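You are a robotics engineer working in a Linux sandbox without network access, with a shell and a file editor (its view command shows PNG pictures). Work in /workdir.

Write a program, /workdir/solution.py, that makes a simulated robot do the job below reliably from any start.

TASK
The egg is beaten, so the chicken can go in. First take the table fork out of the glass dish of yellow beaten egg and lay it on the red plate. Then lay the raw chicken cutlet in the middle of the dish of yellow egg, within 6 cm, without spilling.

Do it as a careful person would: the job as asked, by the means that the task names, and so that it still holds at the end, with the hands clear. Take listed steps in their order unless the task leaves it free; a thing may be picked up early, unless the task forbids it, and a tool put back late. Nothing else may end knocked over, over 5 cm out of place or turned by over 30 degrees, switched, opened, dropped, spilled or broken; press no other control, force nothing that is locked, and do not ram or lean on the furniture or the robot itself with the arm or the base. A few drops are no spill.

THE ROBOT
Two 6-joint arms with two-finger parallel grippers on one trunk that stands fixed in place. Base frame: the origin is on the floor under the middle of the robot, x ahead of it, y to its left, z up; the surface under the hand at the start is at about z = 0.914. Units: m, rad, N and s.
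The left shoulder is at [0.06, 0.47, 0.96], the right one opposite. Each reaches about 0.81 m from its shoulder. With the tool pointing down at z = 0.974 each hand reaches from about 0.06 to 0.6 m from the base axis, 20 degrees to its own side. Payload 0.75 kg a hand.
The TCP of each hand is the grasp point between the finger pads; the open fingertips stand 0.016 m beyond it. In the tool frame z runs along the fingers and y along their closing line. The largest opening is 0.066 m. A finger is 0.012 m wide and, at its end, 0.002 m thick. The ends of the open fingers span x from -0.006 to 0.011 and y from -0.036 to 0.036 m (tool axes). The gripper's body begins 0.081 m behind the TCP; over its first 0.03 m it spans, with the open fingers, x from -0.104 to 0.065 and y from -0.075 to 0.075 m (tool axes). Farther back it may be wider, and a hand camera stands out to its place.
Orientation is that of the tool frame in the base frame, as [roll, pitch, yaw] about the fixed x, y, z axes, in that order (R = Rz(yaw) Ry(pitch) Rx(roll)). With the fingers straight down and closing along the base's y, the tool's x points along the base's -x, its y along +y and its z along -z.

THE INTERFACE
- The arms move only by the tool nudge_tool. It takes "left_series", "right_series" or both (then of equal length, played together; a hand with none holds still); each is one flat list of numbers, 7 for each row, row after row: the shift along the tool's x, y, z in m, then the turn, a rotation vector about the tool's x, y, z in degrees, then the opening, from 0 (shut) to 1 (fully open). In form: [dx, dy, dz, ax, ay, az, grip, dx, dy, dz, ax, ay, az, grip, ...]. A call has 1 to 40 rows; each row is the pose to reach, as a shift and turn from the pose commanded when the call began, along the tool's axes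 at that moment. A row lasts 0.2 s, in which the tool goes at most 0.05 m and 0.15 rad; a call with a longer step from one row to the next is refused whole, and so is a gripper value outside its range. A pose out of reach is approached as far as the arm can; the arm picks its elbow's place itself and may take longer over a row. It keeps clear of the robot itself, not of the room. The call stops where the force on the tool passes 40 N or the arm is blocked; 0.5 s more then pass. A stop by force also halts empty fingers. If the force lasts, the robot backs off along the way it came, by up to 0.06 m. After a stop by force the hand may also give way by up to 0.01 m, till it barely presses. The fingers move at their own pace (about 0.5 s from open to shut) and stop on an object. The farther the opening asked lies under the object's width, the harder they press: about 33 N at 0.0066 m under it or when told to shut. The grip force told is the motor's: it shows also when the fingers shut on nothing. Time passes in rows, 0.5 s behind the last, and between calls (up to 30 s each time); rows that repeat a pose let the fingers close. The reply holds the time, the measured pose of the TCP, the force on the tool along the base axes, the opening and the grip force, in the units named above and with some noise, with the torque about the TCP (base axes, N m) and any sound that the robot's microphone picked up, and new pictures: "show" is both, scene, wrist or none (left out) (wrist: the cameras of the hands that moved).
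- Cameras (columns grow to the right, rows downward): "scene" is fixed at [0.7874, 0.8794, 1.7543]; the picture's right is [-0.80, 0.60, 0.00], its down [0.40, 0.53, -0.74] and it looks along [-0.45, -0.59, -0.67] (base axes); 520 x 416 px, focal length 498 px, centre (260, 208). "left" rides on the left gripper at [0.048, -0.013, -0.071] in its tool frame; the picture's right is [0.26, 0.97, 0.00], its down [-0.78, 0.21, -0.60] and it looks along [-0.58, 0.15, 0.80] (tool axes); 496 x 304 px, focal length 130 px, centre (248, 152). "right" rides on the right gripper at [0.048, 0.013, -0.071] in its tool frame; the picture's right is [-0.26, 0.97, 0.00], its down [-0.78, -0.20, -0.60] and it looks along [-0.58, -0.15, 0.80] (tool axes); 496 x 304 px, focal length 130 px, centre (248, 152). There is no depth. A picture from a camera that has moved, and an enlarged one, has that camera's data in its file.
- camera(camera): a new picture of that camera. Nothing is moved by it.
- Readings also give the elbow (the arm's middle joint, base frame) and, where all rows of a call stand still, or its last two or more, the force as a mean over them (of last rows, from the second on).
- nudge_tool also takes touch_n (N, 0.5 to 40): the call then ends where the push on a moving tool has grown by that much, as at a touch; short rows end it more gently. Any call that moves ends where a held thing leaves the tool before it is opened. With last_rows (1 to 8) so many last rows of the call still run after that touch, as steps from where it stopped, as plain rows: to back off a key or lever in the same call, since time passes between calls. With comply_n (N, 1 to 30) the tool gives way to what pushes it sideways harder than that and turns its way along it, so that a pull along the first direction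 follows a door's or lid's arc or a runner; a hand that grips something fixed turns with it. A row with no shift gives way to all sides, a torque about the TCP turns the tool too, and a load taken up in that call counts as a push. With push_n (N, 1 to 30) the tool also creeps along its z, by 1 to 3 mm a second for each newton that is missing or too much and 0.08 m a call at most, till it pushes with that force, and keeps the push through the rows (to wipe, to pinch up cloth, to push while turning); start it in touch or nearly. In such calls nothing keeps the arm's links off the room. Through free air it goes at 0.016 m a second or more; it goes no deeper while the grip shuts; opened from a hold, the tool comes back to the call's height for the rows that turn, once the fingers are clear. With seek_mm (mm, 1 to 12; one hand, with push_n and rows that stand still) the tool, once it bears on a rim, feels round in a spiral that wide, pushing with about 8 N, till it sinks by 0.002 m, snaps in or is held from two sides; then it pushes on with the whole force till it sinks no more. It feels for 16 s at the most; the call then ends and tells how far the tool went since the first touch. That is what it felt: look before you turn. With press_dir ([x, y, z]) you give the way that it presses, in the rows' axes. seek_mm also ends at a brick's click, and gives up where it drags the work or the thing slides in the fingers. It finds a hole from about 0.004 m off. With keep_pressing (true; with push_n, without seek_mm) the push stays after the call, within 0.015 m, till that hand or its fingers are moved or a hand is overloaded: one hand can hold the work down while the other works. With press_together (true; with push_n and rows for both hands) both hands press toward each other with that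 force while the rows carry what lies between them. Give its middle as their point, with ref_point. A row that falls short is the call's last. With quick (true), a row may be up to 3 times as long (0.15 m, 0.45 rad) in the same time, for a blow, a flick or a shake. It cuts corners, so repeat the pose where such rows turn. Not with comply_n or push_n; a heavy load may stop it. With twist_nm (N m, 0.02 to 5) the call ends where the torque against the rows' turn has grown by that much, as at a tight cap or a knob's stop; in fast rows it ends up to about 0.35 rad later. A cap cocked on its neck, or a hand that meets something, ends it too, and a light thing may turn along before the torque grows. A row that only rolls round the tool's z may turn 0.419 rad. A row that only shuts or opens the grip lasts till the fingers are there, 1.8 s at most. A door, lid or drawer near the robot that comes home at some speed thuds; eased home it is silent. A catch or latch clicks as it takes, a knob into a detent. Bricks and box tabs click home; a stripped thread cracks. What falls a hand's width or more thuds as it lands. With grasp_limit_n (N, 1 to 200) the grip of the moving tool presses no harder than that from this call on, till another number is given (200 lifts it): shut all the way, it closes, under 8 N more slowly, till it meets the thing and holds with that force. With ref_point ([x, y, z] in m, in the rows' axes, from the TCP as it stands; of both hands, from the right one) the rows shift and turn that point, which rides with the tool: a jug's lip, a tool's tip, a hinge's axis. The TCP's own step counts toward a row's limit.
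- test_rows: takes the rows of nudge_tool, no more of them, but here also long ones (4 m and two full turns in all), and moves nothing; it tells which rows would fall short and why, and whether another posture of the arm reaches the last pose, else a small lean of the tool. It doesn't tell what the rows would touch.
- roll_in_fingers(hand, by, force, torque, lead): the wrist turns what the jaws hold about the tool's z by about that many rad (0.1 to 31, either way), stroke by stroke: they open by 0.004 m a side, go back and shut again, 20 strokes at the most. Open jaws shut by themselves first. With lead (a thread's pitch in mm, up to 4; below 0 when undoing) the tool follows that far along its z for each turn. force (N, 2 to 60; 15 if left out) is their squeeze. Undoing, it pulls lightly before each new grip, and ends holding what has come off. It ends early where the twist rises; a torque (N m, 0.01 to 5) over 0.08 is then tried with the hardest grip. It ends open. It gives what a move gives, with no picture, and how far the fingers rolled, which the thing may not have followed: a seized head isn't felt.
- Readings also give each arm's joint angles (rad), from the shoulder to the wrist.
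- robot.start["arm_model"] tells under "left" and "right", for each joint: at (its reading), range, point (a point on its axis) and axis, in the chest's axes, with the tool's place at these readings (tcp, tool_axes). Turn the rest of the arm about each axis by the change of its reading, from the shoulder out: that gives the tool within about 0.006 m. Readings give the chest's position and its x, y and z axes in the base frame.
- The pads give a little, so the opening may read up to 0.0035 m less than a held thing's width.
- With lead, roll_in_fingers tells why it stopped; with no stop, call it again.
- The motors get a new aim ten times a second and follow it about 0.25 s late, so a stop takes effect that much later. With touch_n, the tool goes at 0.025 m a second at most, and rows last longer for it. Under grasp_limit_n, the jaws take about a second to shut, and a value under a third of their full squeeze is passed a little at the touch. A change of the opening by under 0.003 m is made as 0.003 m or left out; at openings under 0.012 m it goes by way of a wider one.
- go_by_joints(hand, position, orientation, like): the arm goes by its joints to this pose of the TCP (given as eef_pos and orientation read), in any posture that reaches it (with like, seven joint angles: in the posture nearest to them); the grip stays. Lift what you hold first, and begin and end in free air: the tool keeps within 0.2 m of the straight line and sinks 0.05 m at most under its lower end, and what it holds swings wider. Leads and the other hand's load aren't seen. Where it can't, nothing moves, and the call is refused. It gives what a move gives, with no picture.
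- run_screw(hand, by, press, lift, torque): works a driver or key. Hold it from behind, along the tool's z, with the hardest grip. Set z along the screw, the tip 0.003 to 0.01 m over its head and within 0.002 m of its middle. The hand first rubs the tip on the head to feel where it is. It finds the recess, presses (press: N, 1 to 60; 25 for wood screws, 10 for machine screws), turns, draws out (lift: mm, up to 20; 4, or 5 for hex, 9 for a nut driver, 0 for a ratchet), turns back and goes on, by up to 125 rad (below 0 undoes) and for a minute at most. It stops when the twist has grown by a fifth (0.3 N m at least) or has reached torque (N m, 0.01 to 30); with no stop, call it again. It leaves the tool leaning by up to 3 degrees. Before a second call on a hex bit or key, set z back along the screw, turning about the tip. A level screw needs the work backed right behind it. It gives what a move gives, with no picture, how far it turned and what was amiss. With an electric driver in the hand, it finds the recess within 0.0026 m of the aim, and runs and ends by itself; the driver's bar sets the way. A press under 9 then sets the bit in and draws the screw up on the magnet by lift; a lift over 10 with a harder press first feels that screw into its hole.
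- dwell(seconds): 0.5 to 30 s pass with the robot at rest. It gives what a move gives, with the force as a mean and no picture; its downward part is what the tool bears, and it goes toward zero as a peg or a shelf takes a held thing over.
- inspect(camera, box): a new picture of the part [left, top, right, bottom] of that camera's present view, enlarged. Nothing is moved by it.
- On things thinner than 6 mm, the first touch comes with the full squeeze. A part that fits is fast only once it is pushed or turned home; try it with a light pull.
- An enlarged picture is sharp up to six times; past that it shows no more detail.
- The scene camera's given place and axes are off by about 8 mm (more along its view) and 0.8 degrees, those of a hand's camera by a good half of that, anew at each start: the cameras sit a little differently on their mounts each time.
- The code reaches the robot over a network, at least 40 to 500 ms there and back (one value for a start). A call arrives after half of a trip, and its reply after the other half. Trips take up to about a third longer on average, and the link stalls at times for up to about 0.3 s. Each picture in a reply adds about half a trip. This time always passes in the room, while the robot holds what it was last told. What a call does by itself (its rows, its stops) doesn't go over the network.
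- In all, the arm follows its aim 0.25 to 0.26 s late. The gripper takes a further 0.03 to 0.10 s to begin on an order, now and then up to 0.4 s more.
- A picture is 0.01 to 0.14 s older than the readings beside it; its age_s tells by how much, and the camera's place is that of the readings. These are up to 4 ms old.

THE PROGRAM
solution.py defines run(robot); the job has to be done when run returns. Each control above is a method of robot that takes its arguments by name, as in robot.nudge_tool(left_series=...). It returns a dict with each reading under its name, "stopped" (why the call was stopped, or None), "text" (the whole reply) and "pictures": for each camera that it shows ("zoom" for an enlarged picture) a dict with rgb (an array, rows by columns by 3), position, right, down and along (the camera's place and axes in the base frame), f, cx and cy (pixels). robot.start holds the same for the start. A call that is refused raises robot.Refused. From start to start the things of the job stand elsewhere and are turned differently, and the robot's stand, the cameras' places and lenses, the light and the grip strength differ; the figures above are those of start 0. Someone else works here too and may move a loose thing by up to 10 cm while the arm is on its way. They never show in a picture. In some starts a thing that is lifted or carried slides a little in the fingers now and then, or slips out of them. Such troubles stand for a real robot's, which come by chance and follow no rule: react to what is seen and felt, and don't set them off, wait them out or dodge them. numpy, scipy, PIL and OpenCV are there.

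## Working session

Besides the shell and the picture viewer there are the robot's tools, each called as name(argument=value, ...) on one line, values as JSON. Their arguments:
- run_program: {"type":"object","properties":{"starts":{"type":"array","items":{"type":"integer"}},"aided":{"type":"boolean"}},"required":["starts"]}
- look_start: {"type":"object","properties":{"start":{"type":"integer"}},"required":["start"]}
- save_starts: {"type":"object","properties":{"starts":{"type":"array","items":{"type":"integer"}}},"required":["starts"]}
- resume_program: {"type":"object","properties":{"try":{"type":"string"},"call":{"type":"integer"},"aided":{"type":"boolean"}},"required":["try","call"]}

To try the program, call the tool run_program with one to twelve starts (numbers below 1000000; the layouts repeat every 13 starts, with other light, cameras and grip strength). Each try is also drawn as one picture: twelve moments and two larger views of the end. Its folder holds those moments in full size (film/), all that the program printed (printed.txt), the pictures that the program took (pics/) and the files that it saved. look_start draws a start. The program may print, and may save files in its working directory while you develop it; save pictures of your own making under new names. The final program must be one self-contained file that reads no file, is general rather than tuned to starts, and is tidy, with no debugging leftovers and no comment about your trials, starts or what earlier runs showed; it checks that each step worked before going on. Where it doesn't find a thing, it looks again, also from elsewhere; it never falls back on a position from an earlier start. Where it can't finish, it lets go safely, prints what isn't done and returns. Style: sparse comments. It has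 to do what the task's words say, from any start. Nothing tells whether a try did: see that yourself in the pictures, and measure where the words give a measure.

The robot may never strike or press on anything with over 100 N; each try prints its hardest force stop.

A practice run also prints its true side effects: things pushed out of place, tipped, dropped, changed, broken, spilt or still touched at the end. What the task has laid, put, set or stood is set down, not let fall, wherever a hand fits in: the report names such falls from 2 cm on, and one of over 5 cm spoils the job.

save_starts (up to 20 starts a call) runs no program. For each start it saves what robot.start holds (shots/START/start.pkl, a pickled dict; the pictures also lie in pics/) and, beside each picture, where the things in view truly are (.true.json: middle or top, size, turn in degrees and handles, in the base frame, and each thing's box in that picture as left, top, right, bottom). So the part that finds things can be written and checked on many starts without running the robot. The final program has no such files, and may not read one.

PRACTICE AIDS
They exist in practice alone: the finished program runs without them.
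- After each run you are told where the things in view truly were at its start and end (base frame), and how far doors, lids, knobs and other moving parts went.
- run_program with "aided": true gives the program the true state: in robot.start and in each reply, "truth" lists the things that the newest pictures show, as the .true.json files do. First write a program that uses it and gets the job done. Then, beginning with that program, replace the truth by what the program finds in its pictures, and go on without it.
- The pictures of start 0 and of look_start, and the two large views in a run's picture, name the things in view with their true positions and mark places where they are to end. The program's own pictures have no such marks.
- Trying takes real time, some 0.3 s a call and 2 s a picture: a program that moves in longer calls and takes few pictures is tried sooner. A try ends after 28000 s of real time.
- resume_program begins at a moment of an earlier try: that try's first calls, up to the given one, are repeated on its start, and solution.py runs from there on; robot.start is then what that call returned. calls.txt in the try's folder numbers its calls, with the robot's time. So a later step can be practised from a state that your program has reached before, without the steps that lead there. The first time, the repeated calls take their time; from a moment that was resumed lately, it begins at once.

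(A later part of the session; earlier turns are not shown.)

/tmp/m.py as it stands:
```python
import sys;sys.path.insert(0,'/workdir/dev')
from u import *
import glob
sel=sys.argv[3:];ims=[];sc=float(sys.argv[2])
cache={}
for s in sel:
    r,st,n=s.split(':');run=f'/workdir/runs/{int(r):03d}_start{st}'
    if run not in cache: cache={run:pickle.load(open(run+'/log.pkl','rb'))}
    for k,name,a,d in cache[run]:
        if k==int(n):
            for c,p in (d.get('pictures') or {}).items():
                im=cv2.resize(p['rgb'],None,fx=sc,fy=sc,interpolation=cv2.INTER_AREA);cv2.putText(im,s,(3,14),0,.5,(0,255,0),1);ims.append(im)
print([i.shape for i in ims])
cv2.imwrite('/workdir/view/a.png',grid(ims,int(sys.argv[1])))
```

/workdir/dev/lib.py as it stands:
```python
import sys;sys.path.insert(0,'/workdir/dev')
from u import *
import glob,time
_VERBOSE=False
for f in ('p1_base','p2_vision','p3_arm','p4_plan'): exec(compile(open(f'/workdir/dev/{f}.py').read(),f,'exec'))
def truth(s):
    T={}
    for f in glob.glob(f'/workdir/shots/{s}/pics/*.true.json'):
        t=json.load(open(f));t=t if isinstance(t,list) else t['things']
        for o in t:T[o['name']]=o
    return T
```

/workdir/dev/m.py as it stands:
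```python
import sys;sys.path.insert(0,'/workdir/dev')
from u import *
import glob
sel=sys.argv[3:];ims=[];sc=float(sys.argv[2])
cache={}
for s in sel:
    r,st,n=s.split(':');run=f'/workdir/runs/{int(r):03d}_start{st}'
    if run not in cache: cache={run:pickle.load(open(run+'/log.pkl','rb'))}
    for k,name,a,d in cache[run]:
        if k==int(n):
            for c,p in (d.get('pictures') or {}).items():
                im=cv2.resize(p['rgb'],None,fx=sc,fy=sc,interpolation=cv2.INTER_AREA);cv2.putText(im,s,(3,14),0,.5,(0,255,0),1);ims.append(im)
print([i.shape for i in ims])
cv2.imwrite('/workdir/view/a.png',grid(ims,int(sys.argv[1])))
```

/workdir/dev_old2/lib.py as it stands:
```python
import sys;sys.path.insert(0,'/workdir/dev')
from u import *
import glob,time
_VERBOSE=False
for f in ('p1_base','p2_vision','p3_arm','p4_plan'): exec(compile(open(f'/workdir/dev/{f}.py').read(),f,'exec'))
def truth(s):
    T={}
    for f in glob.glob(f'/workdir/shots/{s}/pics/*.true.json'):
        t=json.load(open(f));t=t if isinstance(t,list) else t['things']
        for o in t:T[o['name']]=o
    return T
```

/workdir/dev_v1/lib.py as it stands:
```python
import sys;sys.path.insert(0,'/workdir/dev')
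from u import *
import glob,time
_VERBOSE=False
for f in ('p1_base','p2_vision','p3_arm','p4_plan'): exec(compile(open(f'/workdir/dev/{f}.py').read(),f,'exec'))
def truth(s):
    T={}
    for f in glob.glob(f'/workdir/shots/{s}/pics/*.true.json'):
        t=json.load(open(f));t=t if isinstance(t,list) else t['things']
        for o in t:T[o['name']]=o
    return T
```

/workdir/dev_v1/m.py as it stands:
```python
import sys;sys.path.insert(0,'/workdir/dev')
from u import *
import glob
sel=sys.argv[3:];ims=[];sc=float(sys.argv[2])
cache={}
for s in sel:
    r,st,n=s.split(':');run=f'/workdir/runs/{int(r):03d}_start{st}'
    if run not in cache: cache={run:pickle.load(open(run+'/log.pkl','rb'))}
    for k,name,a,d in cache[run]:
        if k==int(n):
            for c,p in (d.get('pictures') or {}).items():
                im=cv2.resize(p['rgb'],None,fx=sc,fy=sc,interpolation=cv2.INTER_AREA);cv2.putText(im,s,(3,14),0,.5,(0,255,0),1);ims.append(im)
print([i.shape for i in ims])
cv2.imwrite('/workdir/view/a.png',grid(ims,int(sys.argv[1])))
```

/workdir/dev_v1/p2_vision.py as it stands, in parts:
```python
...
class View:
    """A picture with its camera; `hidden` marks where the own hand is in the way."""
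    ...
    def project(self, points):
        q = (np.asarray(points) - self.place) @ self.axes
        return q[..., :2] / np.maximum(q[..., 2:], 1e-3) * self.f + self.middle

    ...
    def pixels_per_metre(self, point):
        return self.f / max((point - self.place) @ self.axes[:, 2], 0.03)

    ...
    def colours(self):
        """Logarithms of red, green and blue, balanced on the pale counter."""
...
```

resume_program(try="019_start12", call=38, aided=true)

```text
start 12: the program ran to its end; ended at 85 s after 14 calls; force stops 0; side effects: fork is still touched; picture: runs/020_start12/film.png
truly, at the start (base frame, m): table fork middle [0.496, 0.433, 0.963], turned -107.0 degrees; red side plate middle [0.514, -0.068, 0.928], turned -36.0 degrees; chicken cutlet middle [0.357, 0.05, 0.921]; egg pie dish middle [0.43, 0.365, 0.94], turned -73.0 degrees; nozzle cap middle [0.336, 0.652, 1.096], turned -80.0 degrees; oil squeeze bottle middle [0.336, 0.652, 1.0], turned -80.0 degrees; nozzle cap middle [0.395, 0.66, 1.041], turned -80.0 degrees; vinegar squeeze bottle middle [0.395, 0.66, 0.972], turned -80.0 degrees
truly, at the end (base frame, m): table fork middle [0.491, -0.033, 0.946], turned -62.0 degrees; red side plate middle [0.514, -0.068, 0.928], turned -36.0 degrees; chicken cutlet middle [0.357, 0.05, 0.921]; egg pie dish middle [0.43, 0.365, 0.94], turned -73.0 degrees; cornstarch pie dish middle [0.781, 0.106, 0.936], turned -90.0 degrees
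0 {} 66.5 0.0115 3.1 ([0.49, -0.032, 0.97], 11) None
0.0105 {} 69.1 0.0115 3.6 ([0.49, -0.033, 0.97], 11) None
0 {'grasp_limit_n': 1} 70.2 0.0115 3.3 ([0.49, -0.033, 0.97], 11) None
0.011 {} 71.9 0.0111 32.6 ([0.49, -0.033, 0.97], 11) None
0 {'grasp_limit_n': 1} 72.9 0.0115 4.0 ([0.49, -0.033, 0.97], 11) None
0.0115 {} 75.2 0.0141 3.2 ([0.492, -0.032, 0.946], 10) None
0 {'grasp_limit_n': 1} 76.2 0.0141 3.1 ([0.491, -0.033, 0.946], 10) None
0.012 {} 78.0 0.0141 3.2 ([0.491, -0.033, 0.946], 10) None
0 {'grasp_limit_n': 1} 79.0 0.0141 3.3 ([0.491, -0.033, 0.946], 10) None
0.0125 {} 80.7 0.0141 3.5 ([0.491, -0.033, 0.946], 10) None
0 {'grasp_limit_n': 1} 81.9 0.0141 3.4 ([0.491, -0.033, 0.946], 10) None
0.013 {} 83.5 0.0141 3.6 ([0.491, -0.033, 0.946], 10) None
0 {'grasp_limit_n': 1} 84.6 0.0141 3.0 ([0.491, -0.033, 0.946], 10) None
```

```bash
cd /workdir && python3 dev/m.py 3 0.9 19:9:45 19:9:131 19:9:47 19:9:71 19:9:83 19:9:36; python3 - <<'E'
exec(open('/workdir/dev/lib.py').read())
L=pickle.load(open('runs/019_start9/log.pkl','rb'))
for n,name,a,d in L:
    if name=='inspect' and n in(3,45,131,137):
        v=View(d['pictures']['zoom']);c=v.colours.reshape(-1,3);H,W=v.rgb.shape[:2]
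        for nm,p in(('cut',[.357,-.05,.925]),('jar',[.559,.516,.97])):
            uv=v.project(np.array(p));r=int(.025*v.pixels_per_metre(np.array(p)));u,w=uv.astype(int)
            if 0<u<W and 0<w<H:
                q=v.colours[max(w-r*2,0):w+r*2,max(u-r*2,0):u+r*2].reshape(-1,3);m=(q[:,0]-q[:,1]>.12)&(q[:,0]-q[:,2]>.16)
                if m.sum()>5:print(n,nm,m.sum(),'r-g',np.percentile(q[m,0]-q[m,1],[10,50,90]).round(2),'g-b',np.percentile(q[m,1]-q[m,2],[10,50,90]).round(2))
E
```

```text
[(274, 446, 3), (274, 446, 3), (274, 446, 3), (274, 446, 3), (274, 446, 3), (274, 446, 3)]
3 cut 1069 r-g [0.19 0.33 0.43] g-b [-0.04 -0.01  0.09]
45 jar 1331 r-g [0.33 0.5  0.58] g-b [0.22 0.38 0.47]
131 jar 683 r-g [0.22 0.43 0.57] g-b [0.07 0.26 0.44]
137 cut 11873 r-g [0.17 0.3  0.45] g-b [-0.03  0.03  0.16]
```

View /workdir/view/a.png

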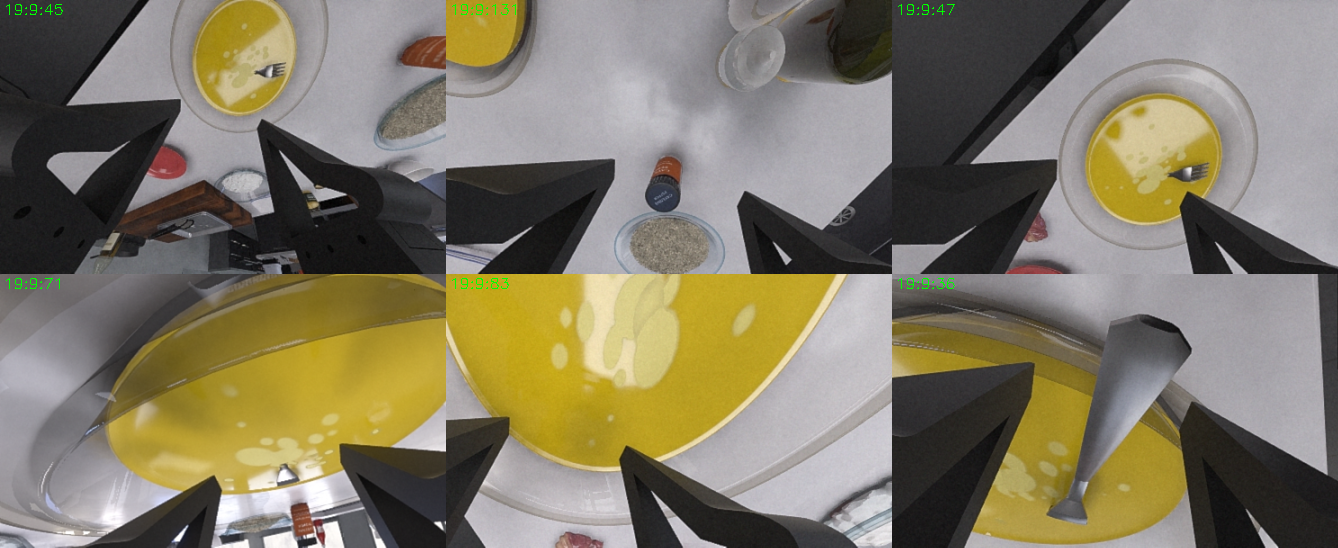

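```bash
cd /workdir; cat dev/build.sh; wc -l dev/*.py; cat dev/p1_base.py; cat dev/p2_vision.py
```

```text
#!/bin/bash
cd /workdir
if [ "$1" = final ]; then cat dev/p1_base.py dev/p2_vision.py dev/p3_arm.py dev/p4_plan.py dev/p5_job.py | grep -v ' #D$' > solution.py
else cat dev/p1_base.py dev/p2_vision.py dev/p3_arm.py dev/p4_plan.py ${2:-dev/p5_job.py} dev/hooks.py > solution.py; fi
python3 -c "import ast;ast.parse(open('solution.py').read())"; wc -l solution.py
   45 dev/bench.py
   21 dev/ev.py
   31 dev/exp1.py
   13 dev/exp2.py
   34 dev/fr.py
   45 dev/hooks.py
   11 dev/lib.py
   14 dev/m.py
   27 dev/mkbench.py
   86 dev/p1_base.py
  353 dev/p2_vision.py
  223 dev/p3_arm.py
  218 dev/p4_plan.py
  361 dev/p5_job.py
   11 dev/show.py
    7 dev/sum.py
   59 dev/u.py
   15 dev/vmap.py
 1574 total
"""Lays the fork from the egg dish on the red plate, then lays the cutlet in the middle of the egg."""
import contextlib
import itertools
import math
from functools import cached_property, lru_cache

import cv2
import numpy as np
from scipy.optimize import least_squares
from scipy.spatial.transform import Rotation

TOP = 0.914
UP = np.array([0.0, 0.0, 1.0])
WORK_AREA = np.array([[0.2, -0.42], [0.72, 0.58]])
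FRONT_EDGE = 0.325
BACK_ROW, BACK_ROW_TOP = 0.655, 0.975
BOTTLE_GAP, BOTTLE_TOP = 0.22, 1.125

# Round things: the circle that is seen (radius, height, the slant of view at which the side below it shows)
# and the upper surface by radius.
EGG = (0.1055, 0.9275, 0.45)
PLATE = (0.09, 0.942, 1.3)
DISH_SHAPE = ([0, 0.105, 0.116, 0.138, 0.1385], [0.919, 0.919, 0.965, 0.965, TOP])
PLATE_SHAPE = ([0, 0.052, 0.062, 0.09, 0.0905], [0.9205, 0.9205, 0.933, 0.943, TOP])
DISH_TOP = 0.966

# The fork, x from the handle to the tines and z out of its back: x, half width, z.
FORK = np.array([[-0.101, 0.004, -0.005], [-0.097, 0.008, -0.005], [0.010, 0.0032, -0.003],
                 [0.035, 0.0035, 0.002], [0.053, 0.0108, 0.007], [0.066, 0.0122, 0.007],
                 [0.080, 0.0118, 0.003], [0.100, 0.0108, -0.005]])

FINGER_TIP = 0.016
FULL_OPENING = 0.066
FORK_OPENING = 0.036
FORK_MATCH, SURE_FORK_MATCH = 0.18, 0.34
CUTLET_FORCE = 6
PARK_HEIGHT = 1.17
HOVER = 0.045
CLEARANCE = 0.035
LEG = 0.035
COST_LIMIT = 40
ROUNDS = 14


class Trouble(Exception):
    """A step did not work out; the job looks again and retries."""


def turn(vector):
    return Rotation.from_rotvec(vector).as_matrix()


def angle_between(a, b):
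    return Rotation.from_matrix(a @ b.T).magnitude()


def wrap(angle):
    return (angle + math.pi) % (2 * math.pi) - math.pi


def bearing(vector):
    return math.atan2(vector[1], vector[0])


def level(angle):
    return np.array([math.cos(angle), math.sin(angle), 0.0])


def at(point, z):
    return np.array([point[0], point[1], z])


def apart(a, b):
    return math.hypot(a[0] - b[0], a[1] - b[1])


def facing(yaw, lean=0.0):
    """Tool axes with the fingers down and leaning toward yaw; the hand camera looks that way too."""
    return turn(yaw * UP) @ turn([0, math.pi - lean, 0])


def ring(centre, radius, z, count=120):
    a = np.linspace(0, 2 * math.pi, count, endpoint=False)
    return np.stack([centre[0] + radius * np.cos(a), centre[1] + radius * np.sin(a), np.full(count, z)], 1)


def blur(image, sigma):
    return cv2.GaussianBlur(image, (0, 0), sigma)


def sample(image, uv, outside=0.0):
    """Bilinear values of an image at pixels of shape (rows, columns, 2)."""
    uv = np.clip(uv, -99, 9999).astype(np.float32)
    return cv2.remap(image, uv, None, cv2.INTER_LINEAR, borderValue=(outside,) * 4)


class View:
    """A picture with its camera; `hidden` marks where the own hand is in the way."""

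    def __init__(self, picture):
        self.rgb = np.asarray(picture["rgb"])
        self.place = np.array(picture["position"], float)
        self.axes = np.array([picture["right"], picture["down"], picture["along"]], float).T
        self.f = picture["f"]
        self.middle = np.array([picture["cx"], picture["cy"]]) - 0.5
        self.pivot, self.arm = self.place, None
        self.hidden = np.zeros(self.rgb.shape[:2], np.float32)

    def project(self, points):
        q = (np.asarray(points) - self.place) @ self.axes
        return q[..., :2] / np.maximum(q[..., 2:], 1e-3) * self.f + self.middle

    def on_plane(self, uv, z):
        q = (np.asarray(uv, float) - self.middle) / self.f
        ray = q @ self.axes[:, :2].T + self.axes[:, 2]
        return self.place + ray * (z - self.place[2]) / np.minimum(ray[..., 2:], -1e-3)

    def pixels_per_metre(self, point):
        return self.f / max((point - self.place) @ self.axes[:, 2], 0.03)

    def sees(self, points):
        uv = self.project(points).reshape(1, -1, 2)
        return sample(self.hidden, uv, 1.0)[0] < 0.5

    @cached_property
    def colours(self):
        """Logarithms of red, green and blue, balanced on the pale counter."""
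        log = np.log(blur(self.rgb.astype(np.float32), 0.7) + 12)
        tint = np.stack([log[..., 0] - log[..., 1], log[..., 2] - log[..., 1]], -1)
        pale = (np.abs(tint).max(-1) < 0.3) & (log[..., 1] > 4.5) & (self.rgb.max(-1) < 254)
        if pale.sum() > 200:
            log -= np.median(log[pale] - log[pale][:, 1:2], 0)
        return log

    @cached_property
    def red(self):
        r, g, b = cv2.split(self.colours)
        return np.clip(r - np.maximum(g, b) - np.maximum(g - b, 0), 0, 0.5) / 0.5

    @cached_property
    def yellow(self):
        r, g, b = cv2.split(self.colours)
        return np.clip(np.minimum(r, g) - b - np.maximum(r - g - 0.2, 0), 0, 0.6) / 0.6

    def from_above(self, image, corner, shape, z, cell, outside=0.0):
        cells = np.indices(shape).transpose(1, 2, 0) * cell + corner
        return sample(image, self.project(np.dstack([cells, np.full(shape, z)])), outside)


def blobs(mask, corner, cell):
    """Outlines in metres of the patches of a map from above."""
    found = cv2.findContours(mask.astype(np.uint8), cv2.RETR_EXTERNAL, cv2.CHAIN_APPROX_NONE)[0]
    return [(c[:, 0, ::-1] * cell + corner).astype(np.float32) for c in found if len(c) > 20]


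def spot_disc(view, colour, disc):
    """Rough centre of the disc of that colour, or None."""
    radius, z, _ = disc
    cell, corner = 0.004, WORK_AREA[0] - 0.16
    shape = tuple(((WORK_AREA[1] + 0.16 - corner) / cell).astype(int))
    fill = np.minimum(view.from_above(colour, corner, shape, z, cell) * 1.6, 1)
    reach = np.hypot(*(np.indices((71, 71)) - 35)) * cell
    inner, outer = reach < radius, (reach > radius + 0.004) & (reach < radius + 0.025)
    match = cv2.filter2D(fill, -1, (inner / inner.sum() - outer / outer.sum()).astype(np.float32))[35:-35, 35:-35]
    if match.max() < 0.4:
        return None
    return (np.array(np.unravel_index(match.argmax(), match.shape)) + 35) * cell + corner


def rim_pixels(view, colour, centre, disc, width):
    """Where the colour ends near the disc's outline: pixels, outward normals and which of them count."""
    radius, z, slant = disc
    rim = ring(centre, radius, z)
    sharp = ((view.place - rim) * (rim - at(centre, z))).sum(1) / radius < slant * (view.place[2] - z)
    radii = radius + np.linspace(-width, width, 61)
    spokes = view.project(np.stack([ring(centre, r, z) for r in radii], 1))
    values, clear = sample(colour, spokes), sample(view.hidden, spokes, 1.0) < 0.5
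    span = int(np.clip(0.0025 / width * 30, 2, 12))
    drop = np.zeros_like(values)
    drop[:, span:-span] = (values[:, :-2 * span] - values[:, 2 * span:]) * clear[:, :-2 * span] * clear[:, 2 * span:]
    weights = np.clip(drop - 0.8 * drop.max(1, keepdims=True), 0, None) + 1e-9
    weights *= np.abs(np.arange(61) - drop.argmax(1)[:, None]) <= 2 * span
    pixels = (spokes * weights[..., None]).sum(1) / weights.sum(1)[:, None]
    along = np.roll(spokes[:, 30], 1, 0) - np.roll(spokes[:, 30], -1, 0)
    normals = along[:, ::-1] * [1, -1] / (np.linalg.norm(along, axis=1)[:, None] + 1e-9)
    return pixels, normals, sharp & (drop.max(1) > 0.25)


def fit_disc(view, colour, centre, disc, slack):
    """Fits a level circle of known size, letting the camera tilt and rise within the slack.

    Gives the centre, the tilt and the rise and leaves the view so, or None.
    """
    start = view.place, view.axes

    def misfit(x):
        tilt = turn([x[2], x[3], 0])
        view.place, view.axes = view.pivot + tilt @ (start[0] - view.pivot) + x[4] * UP, tilt @ start[1]
        off = ((view.project(ring(x[:2], *disc[:2])) - pixels) * normals).sum(1)
        return off[good] / view.pixels_per_metre(at(x[:2], disc[1]))

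    def errors(x):
        return np.r_[100 * width * np.arcsinh(np.arcsinh(misfit(x) * 5 / width)), x[2:] / slack]

    x = np.array([centre[0], centre[1], 0, 0, 0])
    for width in (0.035, 0.02, 0.01, 0.006):
        pixels, normals, good = rim_pixels(view, colour, x[:2], disc, width)
        if good.sum() < 30:
            break
        x = least_squares(errors, x, x_scale=0.01).x
        if (np.abs(misfit(x)) < 0.0017).sum() >= 42 and width < 0.01 and (np.abs(x[2:] / slack) < 3.5).all():
            view.pivot = view.pivot + x[4] * UP
            return x[:2], turn([x[2], x[3], 0]), x[4]
    view.place, view.axes = start
    return None


def fork_line(x, side=0.0):
    x = np.asarray(x, float)
    return np.stack([x, side * np.interp(x, FORK[:, 0], FORK[:, 1]), np.interp(x, FORK[:, 0], FORK[:, 2])], -1)


SPINE = fork_line(np.linspace(-0.1, 0.1, 9))


@lru_cache
def fork_cuts(gap, step):
    """Cuts across the fork as four points each (outside, inside, inside, outside), their weights and which must show.

    Two cuts lie past the handle, where no fork should be, and three run lengthwise over its end.
    """
    x = np.r_[np.arange(-0.094, 0.032, step), np.arange(0.04, 0.095, step * 0.7), -0.111, -0.121]
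    width = np.interp(x, FORK[1:, 0], FORK[1:, 1])
    inner = (width - gap).clip(0)
    cuts = np.repeat(fork_line(x)[:, None], 4, 1)
    cuts[..., 1] = np.stack([-width - gap, -inner, inner, width + gap], 1)
    ends = [fork_line(-0.101 + gap * np.array([-1.5, 1.5, 1.5, -1.5])) + [0, y, 0] for y in (-0.002, 0, 0.002)]
    weights = np.r_[np.full(len(x) - 2, step / 0.2), -0.05, -0.05, 0.03, 0.03, 0.03]
    return np.vstack([cuts, ends]), weights, np.r_[(x > -0.1) & (x < 0.056), 1, 1, 1]


def fork_axes(poses):
    """A fork pose is x, y, z, yaw, pitch (tines down) and roll."""
    return Rotation.from_euler("ZYX", np.asarray(poses)[..., 3:]).as_matrix()


def upright(poses):
    return fork_axes(np.asarray(poses) * [1, 1, 1, 1, 1, 0])


def on_fork(poses, points):
    return np.asarray(poses)[..., None, :3] + points @ np.swapaxes(fork_axes(poses), -1, -2)


def ground(points, dish, plate, margin=0.0):
    """The greatest height of counter, dish or plate within the margin round each point."""
    height = np.full(points.shape[:-1], TOP)
    for centre, shape in ((dish, DISH_SHAPE), (plate, PLATE_SHAPE)):
        reach = np.hypot(points[..., 0] - centre[0], points[..., 1] - centre[1])
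        height = np.maximum(height, np.interp(np.clip(shape[0][-2], reach - margin, reach + margin), *shape))
    return height


def at_rest(poses, dish, plate):
    """The poses with the height and pitch at which the fork lies on what is under it."""
    poses = np.array(poses, float, ndmin=2)
    x = np.linspace(-0.1, 0.1, 26)
    under = (fork_line(x)[:, 2] - 0.001) * np.cos(poses[:, 5:]) - 0.002
    way = np.stack([np.cos(poses[:, 3]), np.sin(poses[:, 3])], -1)[:, None]
    rows, slope = np.arange(len(poses)), np.zeros(len(poses))
    for _ in range(2):
        along = x / np.hypot(1, slope)[:, None]
        need = ground(poses[:, None, :2] + along[..., None] * way, dish, plate) - under
        for _ in range(3):
            excess = need + slope[:, None] * along
            back, front = excess[:, :12].argmax(1), excess[:, 13:].argmax(1) + 13
            slope = (need[rows, back] - need[rows, front]) / (along[rows, front] - along[rows, back])
    poses[:, 2] = need[rows, back] + slope * along[rows, back]
    poses[:, 4] = np.arctan(slope)
    return poses


def climb(starts, spread, score, rounds, tries=60):
    """Random local search from each start; the spread narrows round by round."""
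    rng = np.random.default_rng(0)
    best = np.array(starts, float, ndmin=2)
    for k in range(rounds):
        steps = rng.normal(size=(len(best), tries, best.shape[1])) * spread * 0.75 ** k
        steps *= rng.random(steps.shape) < 0.7
        steps[:, 0] = 0
        trial = best[:, None] + steps
        values = score(trial.reshape(-1, best.shape[1])).reshape(len(best), tries)
        best = trial[np.arange(len(best)), values.argmax(1)]
    return best, values.max(1)


class ForkFinder:
    """Looks for the fork's shape among the thin grey things of a view; a match is about 1 at best."""

    def __init__(self, view, dish, plate, near):
        self.view, self.dish, self.plate = view, dish, plate
        seen = view.sees(near)
        scales = [view.pixels_per_metre(point) for point in (near[seen] if seen.any() else near)]
        self.scale, size = min(scales), min(int(0.025 * max(scales)) * 2 + 1, 151)
        behind = cv2.medianBlur(np.ascontiguousarray(view.rgb), size).astype(np.float32)
        power = ((np.log(blur(view.rgb.astype(np.float32), 0.6) + 12) - np.log(behind + 12)) ** 2).mean(-1)
        tint = ((np.ptp(view.colours, axis=-1) - 0.1) / 0.25).clip(0, 1)
        gaps = cv2.getStructuringElement(cv2.MORPH_ELLIPSE, (int(0.003 * self.scale) * 2 + 1,) * 2)
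        thin = cv2.morphologyEx(power / (power + 0.029) * (1 - tint), cv2.MORPH_CLOSE, gaps)
        dark = ((90 - behind.max(-1)) / 30).clip(0, 1)
        self.maps = np.dstack([thin, np.minimum(tint, 1 - thin), np.maximum(view.hidden, 0.7 * dark)]).astype(np.float32)
        self.smoothed = lru_cache(lambda gap: blur(self.maps, max(0.45 * gap * self.scale, 0.4)))

    def match(self, poses, gap, step=0.005):
        cuts, weights, needed = fork_cuts(gap, step)
        points = on_fork(poses, cuts.reshape(-1, 3))
        values = sample(self.smoothed(gap), self.view.project(points), 1.0).reshape(len(poses), -1, 4, 3)
        thin, tint, hidden = values.transpose(3, 2, 0, 1)
        strip = (thin[1] + thin[2]) / 2 - 0.3 * (thin[0] + thin[3]) - 0.4 * np.maximum(thin[0], thin[3])
        strip = strip.clip(0) * (1 + 0.7 * np.minimum(tint[0], tint[3]))
        middle = points[:, 1::4]
        in_egg = np.hypot(middle[..., 0] - self.dish[0], middle[..., 1] - self.dish[1]) < EGG[0]
        dry = np.where(in_egg, middle[..., 2] - EGG[1], 1) / 0.004
        lack = 0.25 * (1 + tint[1] + tint[2]) * needed
        evidence = strip * (dry + 1.3).clip(0, 1) - lack * dry.clip(0, 1)
        return (evidence * (1 - np.maximum(hidden[0], hidden[3]))) @ weights

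    def refine(self, pose):
        """The best matching pose close to the given one, and its match."""
        slack = np.array([0.004, 0.004, 0.002, 0.03, 0.02, 0.15])
        best = np.tile(pose, (4, 1))
        for gap, share in ((0.0018, 1.0), (0.001, 0.4)):
            def score(poses):
                return self.match(poses, gap) - 0.012 * (((poses - pose) / slack) ** 2).sum(1)
            best, values = climb(best, slack * share, score, 8, 100)
        best = best[values.argmax()]
        return best, float(self.match(best[None], 0.0018)[0])

    def search(self, centre, radius, yaws=np.radians(np.arange(0, 360, 3)), likely_roll=0.0):
        """The best resting pose with its middle within the radius, and its match."""
        along, across = np.meshgrid(np.arange(-radius, radius, 0.014), np.arange(-radius, radius, 0.004))
        inside = np.hypot(along, across) < radius
        grid = np.stack([along[inside], across[inside]], 1)
        fits = []
        for roll in (0, math.pi):
            seeds = []
            for yaw in yaws:
                poses = np.zeros((len(grid), 6))
                poses[:, :2], poses[:, 3], poses[:, 5] = grid @ turn(yaw * UP)[:2, :2].T + centre[:2], yaw, roll
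                poses = at_rest(poses, self.dish, self.plate)
                values = self.match(poses, 0.0035, 0.014)
                seeds += [(values[k], poses[k]) for k in np.argsort(-values)[:4]]
            seeds = [pose for _, pose in sorted(seeds, key=lambda seed: -seed[0])[:50]]
            best, values = climb(seeds, np.array([0.006, 0.006, 0, 0.035, 0, 0]),
                                 lambda poses: self.match(at_rest(poses, self.dish, self.plate), 0.0022, 0.008), 6, 40)
            fits += [self.refine(pose) for pose in at_rest(best[np.argsort(-values)[:3]], self.dish, self.plate)]
        self.fits = fits #D
        return max(fits, key=lambda fit: fit[1] + 0.03 * math.cos(fit[0][5] - likely_roll))


def finger_outline(opening):
    """Points on the fingertips' silhouettes in the tool frame, points beside them, and the side of the dark."""
    points, beside, sides = [], [], []
    for sign in (-1, 1):
        y = sign * (opening / 2 + 0.001)
        corners = np.array([[0.0105, y + sign * 0.008, -0.003], [0.006, y + sign * 0.0006, 0.017],
                            [0.006, y, 0.017], [-0.0045, y, 0.017], [-0.0077, y, -0.003]])
        for k in (0, 2, 3):
            share = np.linspace(0.12, 0.88, 7)[:, None]
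            points.append(corners[k] + share * (corners[k + 1] - corners[k]))
            beside.append(corners[k] + (share + 0.02) * (corners[k + 1] - corners[k]))
            sides += [sign] * 7
    return np.vstack(points), np.vstack(beside), np.array(sides)


def fit_mount(view, tcp, axes, opening):
    """How far the hand camera sits from its stated place (tool axes), judged by the dark fingertips."""
    points, beside, sides = finger_outline(opening)
    light = blur(np.log(view.rgb.max(-1).astype(np.float32) + 10), 0.8)
    spread = np.array([0.005, 0.004, 0.007])

    def contrast(shifts, gap):
        uv = view.project(tcp + (points - shifts[:, None]) @ axes.T)
        way = view.project(tcp + (beside - shifts[:, None]) @ axes.T) - uv
        out = way[..., ::-1] * [-1, 1] / np.linalg.norm(way, axis=-1, keepdims=True) * sides[:, None] * gap
        return np.clip(sample(light, uv + out) - sample(light, uv - out), -0.2, 0.9).mean(1)

    best = np.random.default_rng(0).normal(size=(12, 3)) * spread
    for gap, share in ((0.03, 1.0), (0.012, 0.3), (0.004, 0.1)):
        best, values = climb(best, spread * share, lambda shifts: contrast(shifts, gap * view.f), 6)
    best = best[values.argmax()]
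    return best, float(contrast(best[None], 0.012 * view.f)[0])


def hand_mask(view, tcp, axes, opening):
    mask = np.zeros(view.rgb.shape[:2], np.uint8)
    sections = [(0.018, -0.005, 0.007, 0.003), (-0.015, -0.010, 0.014, 0.014), (-0.045, -0.016, 0.02, 0.035),
                (-0.06, -0.05, 0.012, 0.06)]
    for sign in (-1, 1):
        for pair in zip(sections, sections[1:]):
            corners = np.array([[x, sign * (opening / 2 + y), z] for z, x0, x1, thick in pair
                                for x in (x0, x1) for y in (0, thick)])
            uv = np.clip(view.project(tcp + corners @ axes.T), -5000, 5000)
            cv2.fillConvexPoly(mask, cv2.convexHull(uv.round().astype(np.int32)), 1)
    size = int(view.f / 60) * 2 + 1
    return cv2.dilate(mask, np.ones((size, size), np.uint8)).astype(np.float32)


def find_cutlet(view, near, radius, dish, plate):
    """Outline of the cutlet from above, within the radius of a point, or None."""
    cell, corner = 0.001, np.asarray(near[:2]) - radius - 0.06
    z = EGG[1] + 0.002 if apart(near, dish) < EGG[0] else TOP + 0.006
    shape = (int(2 * (radius + 0.06) / cell),) * 2
    r, g, b = cv2.split(view.from_above(view.colours, corner, shape, z, cell))
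    hidden = view.from_above(view.hidden, corner, shape, z, cell, 1.0) > 0.5
    points = np.dstack([np.indices(shape).transpose(1, 2, 0) * cell + corner, np.full(shape, z)])

    def covered_by(centre, disc, margin):
        seen = view.on_plane(view.project(points), disc[1])
        return np.hypot(seen[..., 0] - centre[0], seen[..., 1] - centre[1]) < disc[0] + margin

    over_egg = covered_by(dish, EGG, 0.014)
    meat = np.where(over_egg, r - g > 0.07 + 0.4 * np.maximum(g - b, 0), (r - g > 0.12) & (r - b > 0.16))
    meat &= ~hidden & ~covered_by(plate, PLATE, 0.004) & (r > 3.9)
    disc = cv2.getStructuringElement(cv2.MORPH_ELLIPSE, (7, 7))
    meat = cv2.morphologyEx(cv2.morphologyEx(meat.astype(np.uint8), cv2.MORPH_CLOSE, disc), cv2.MORPH_OPEN, disc)
    found = []
    for outline in blobs(meat, corner, cell):
        area, longest = cv2.contourArea(outline), 2 * cv2.minEnclosingCircle(outline)[1]
        if 0.0012 < area < 0.008 and longest < 0.13 and apart(middle_of(outline), near) < radius:
            found.append((abs(math.log(area / 0.004)) + 0.5 * apart(middle_of(outline), near) / radius, outline))
    return min(found, key=lambda item: item[0])[1].astype(float) if found else None


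def middle_of(outline):
    moments = cv2.moments(np.asarray(outline, np.float32) * 1000)
    return np.array([moments["m10"], moments["m01"]]) / moments["m00"] / 1000
```

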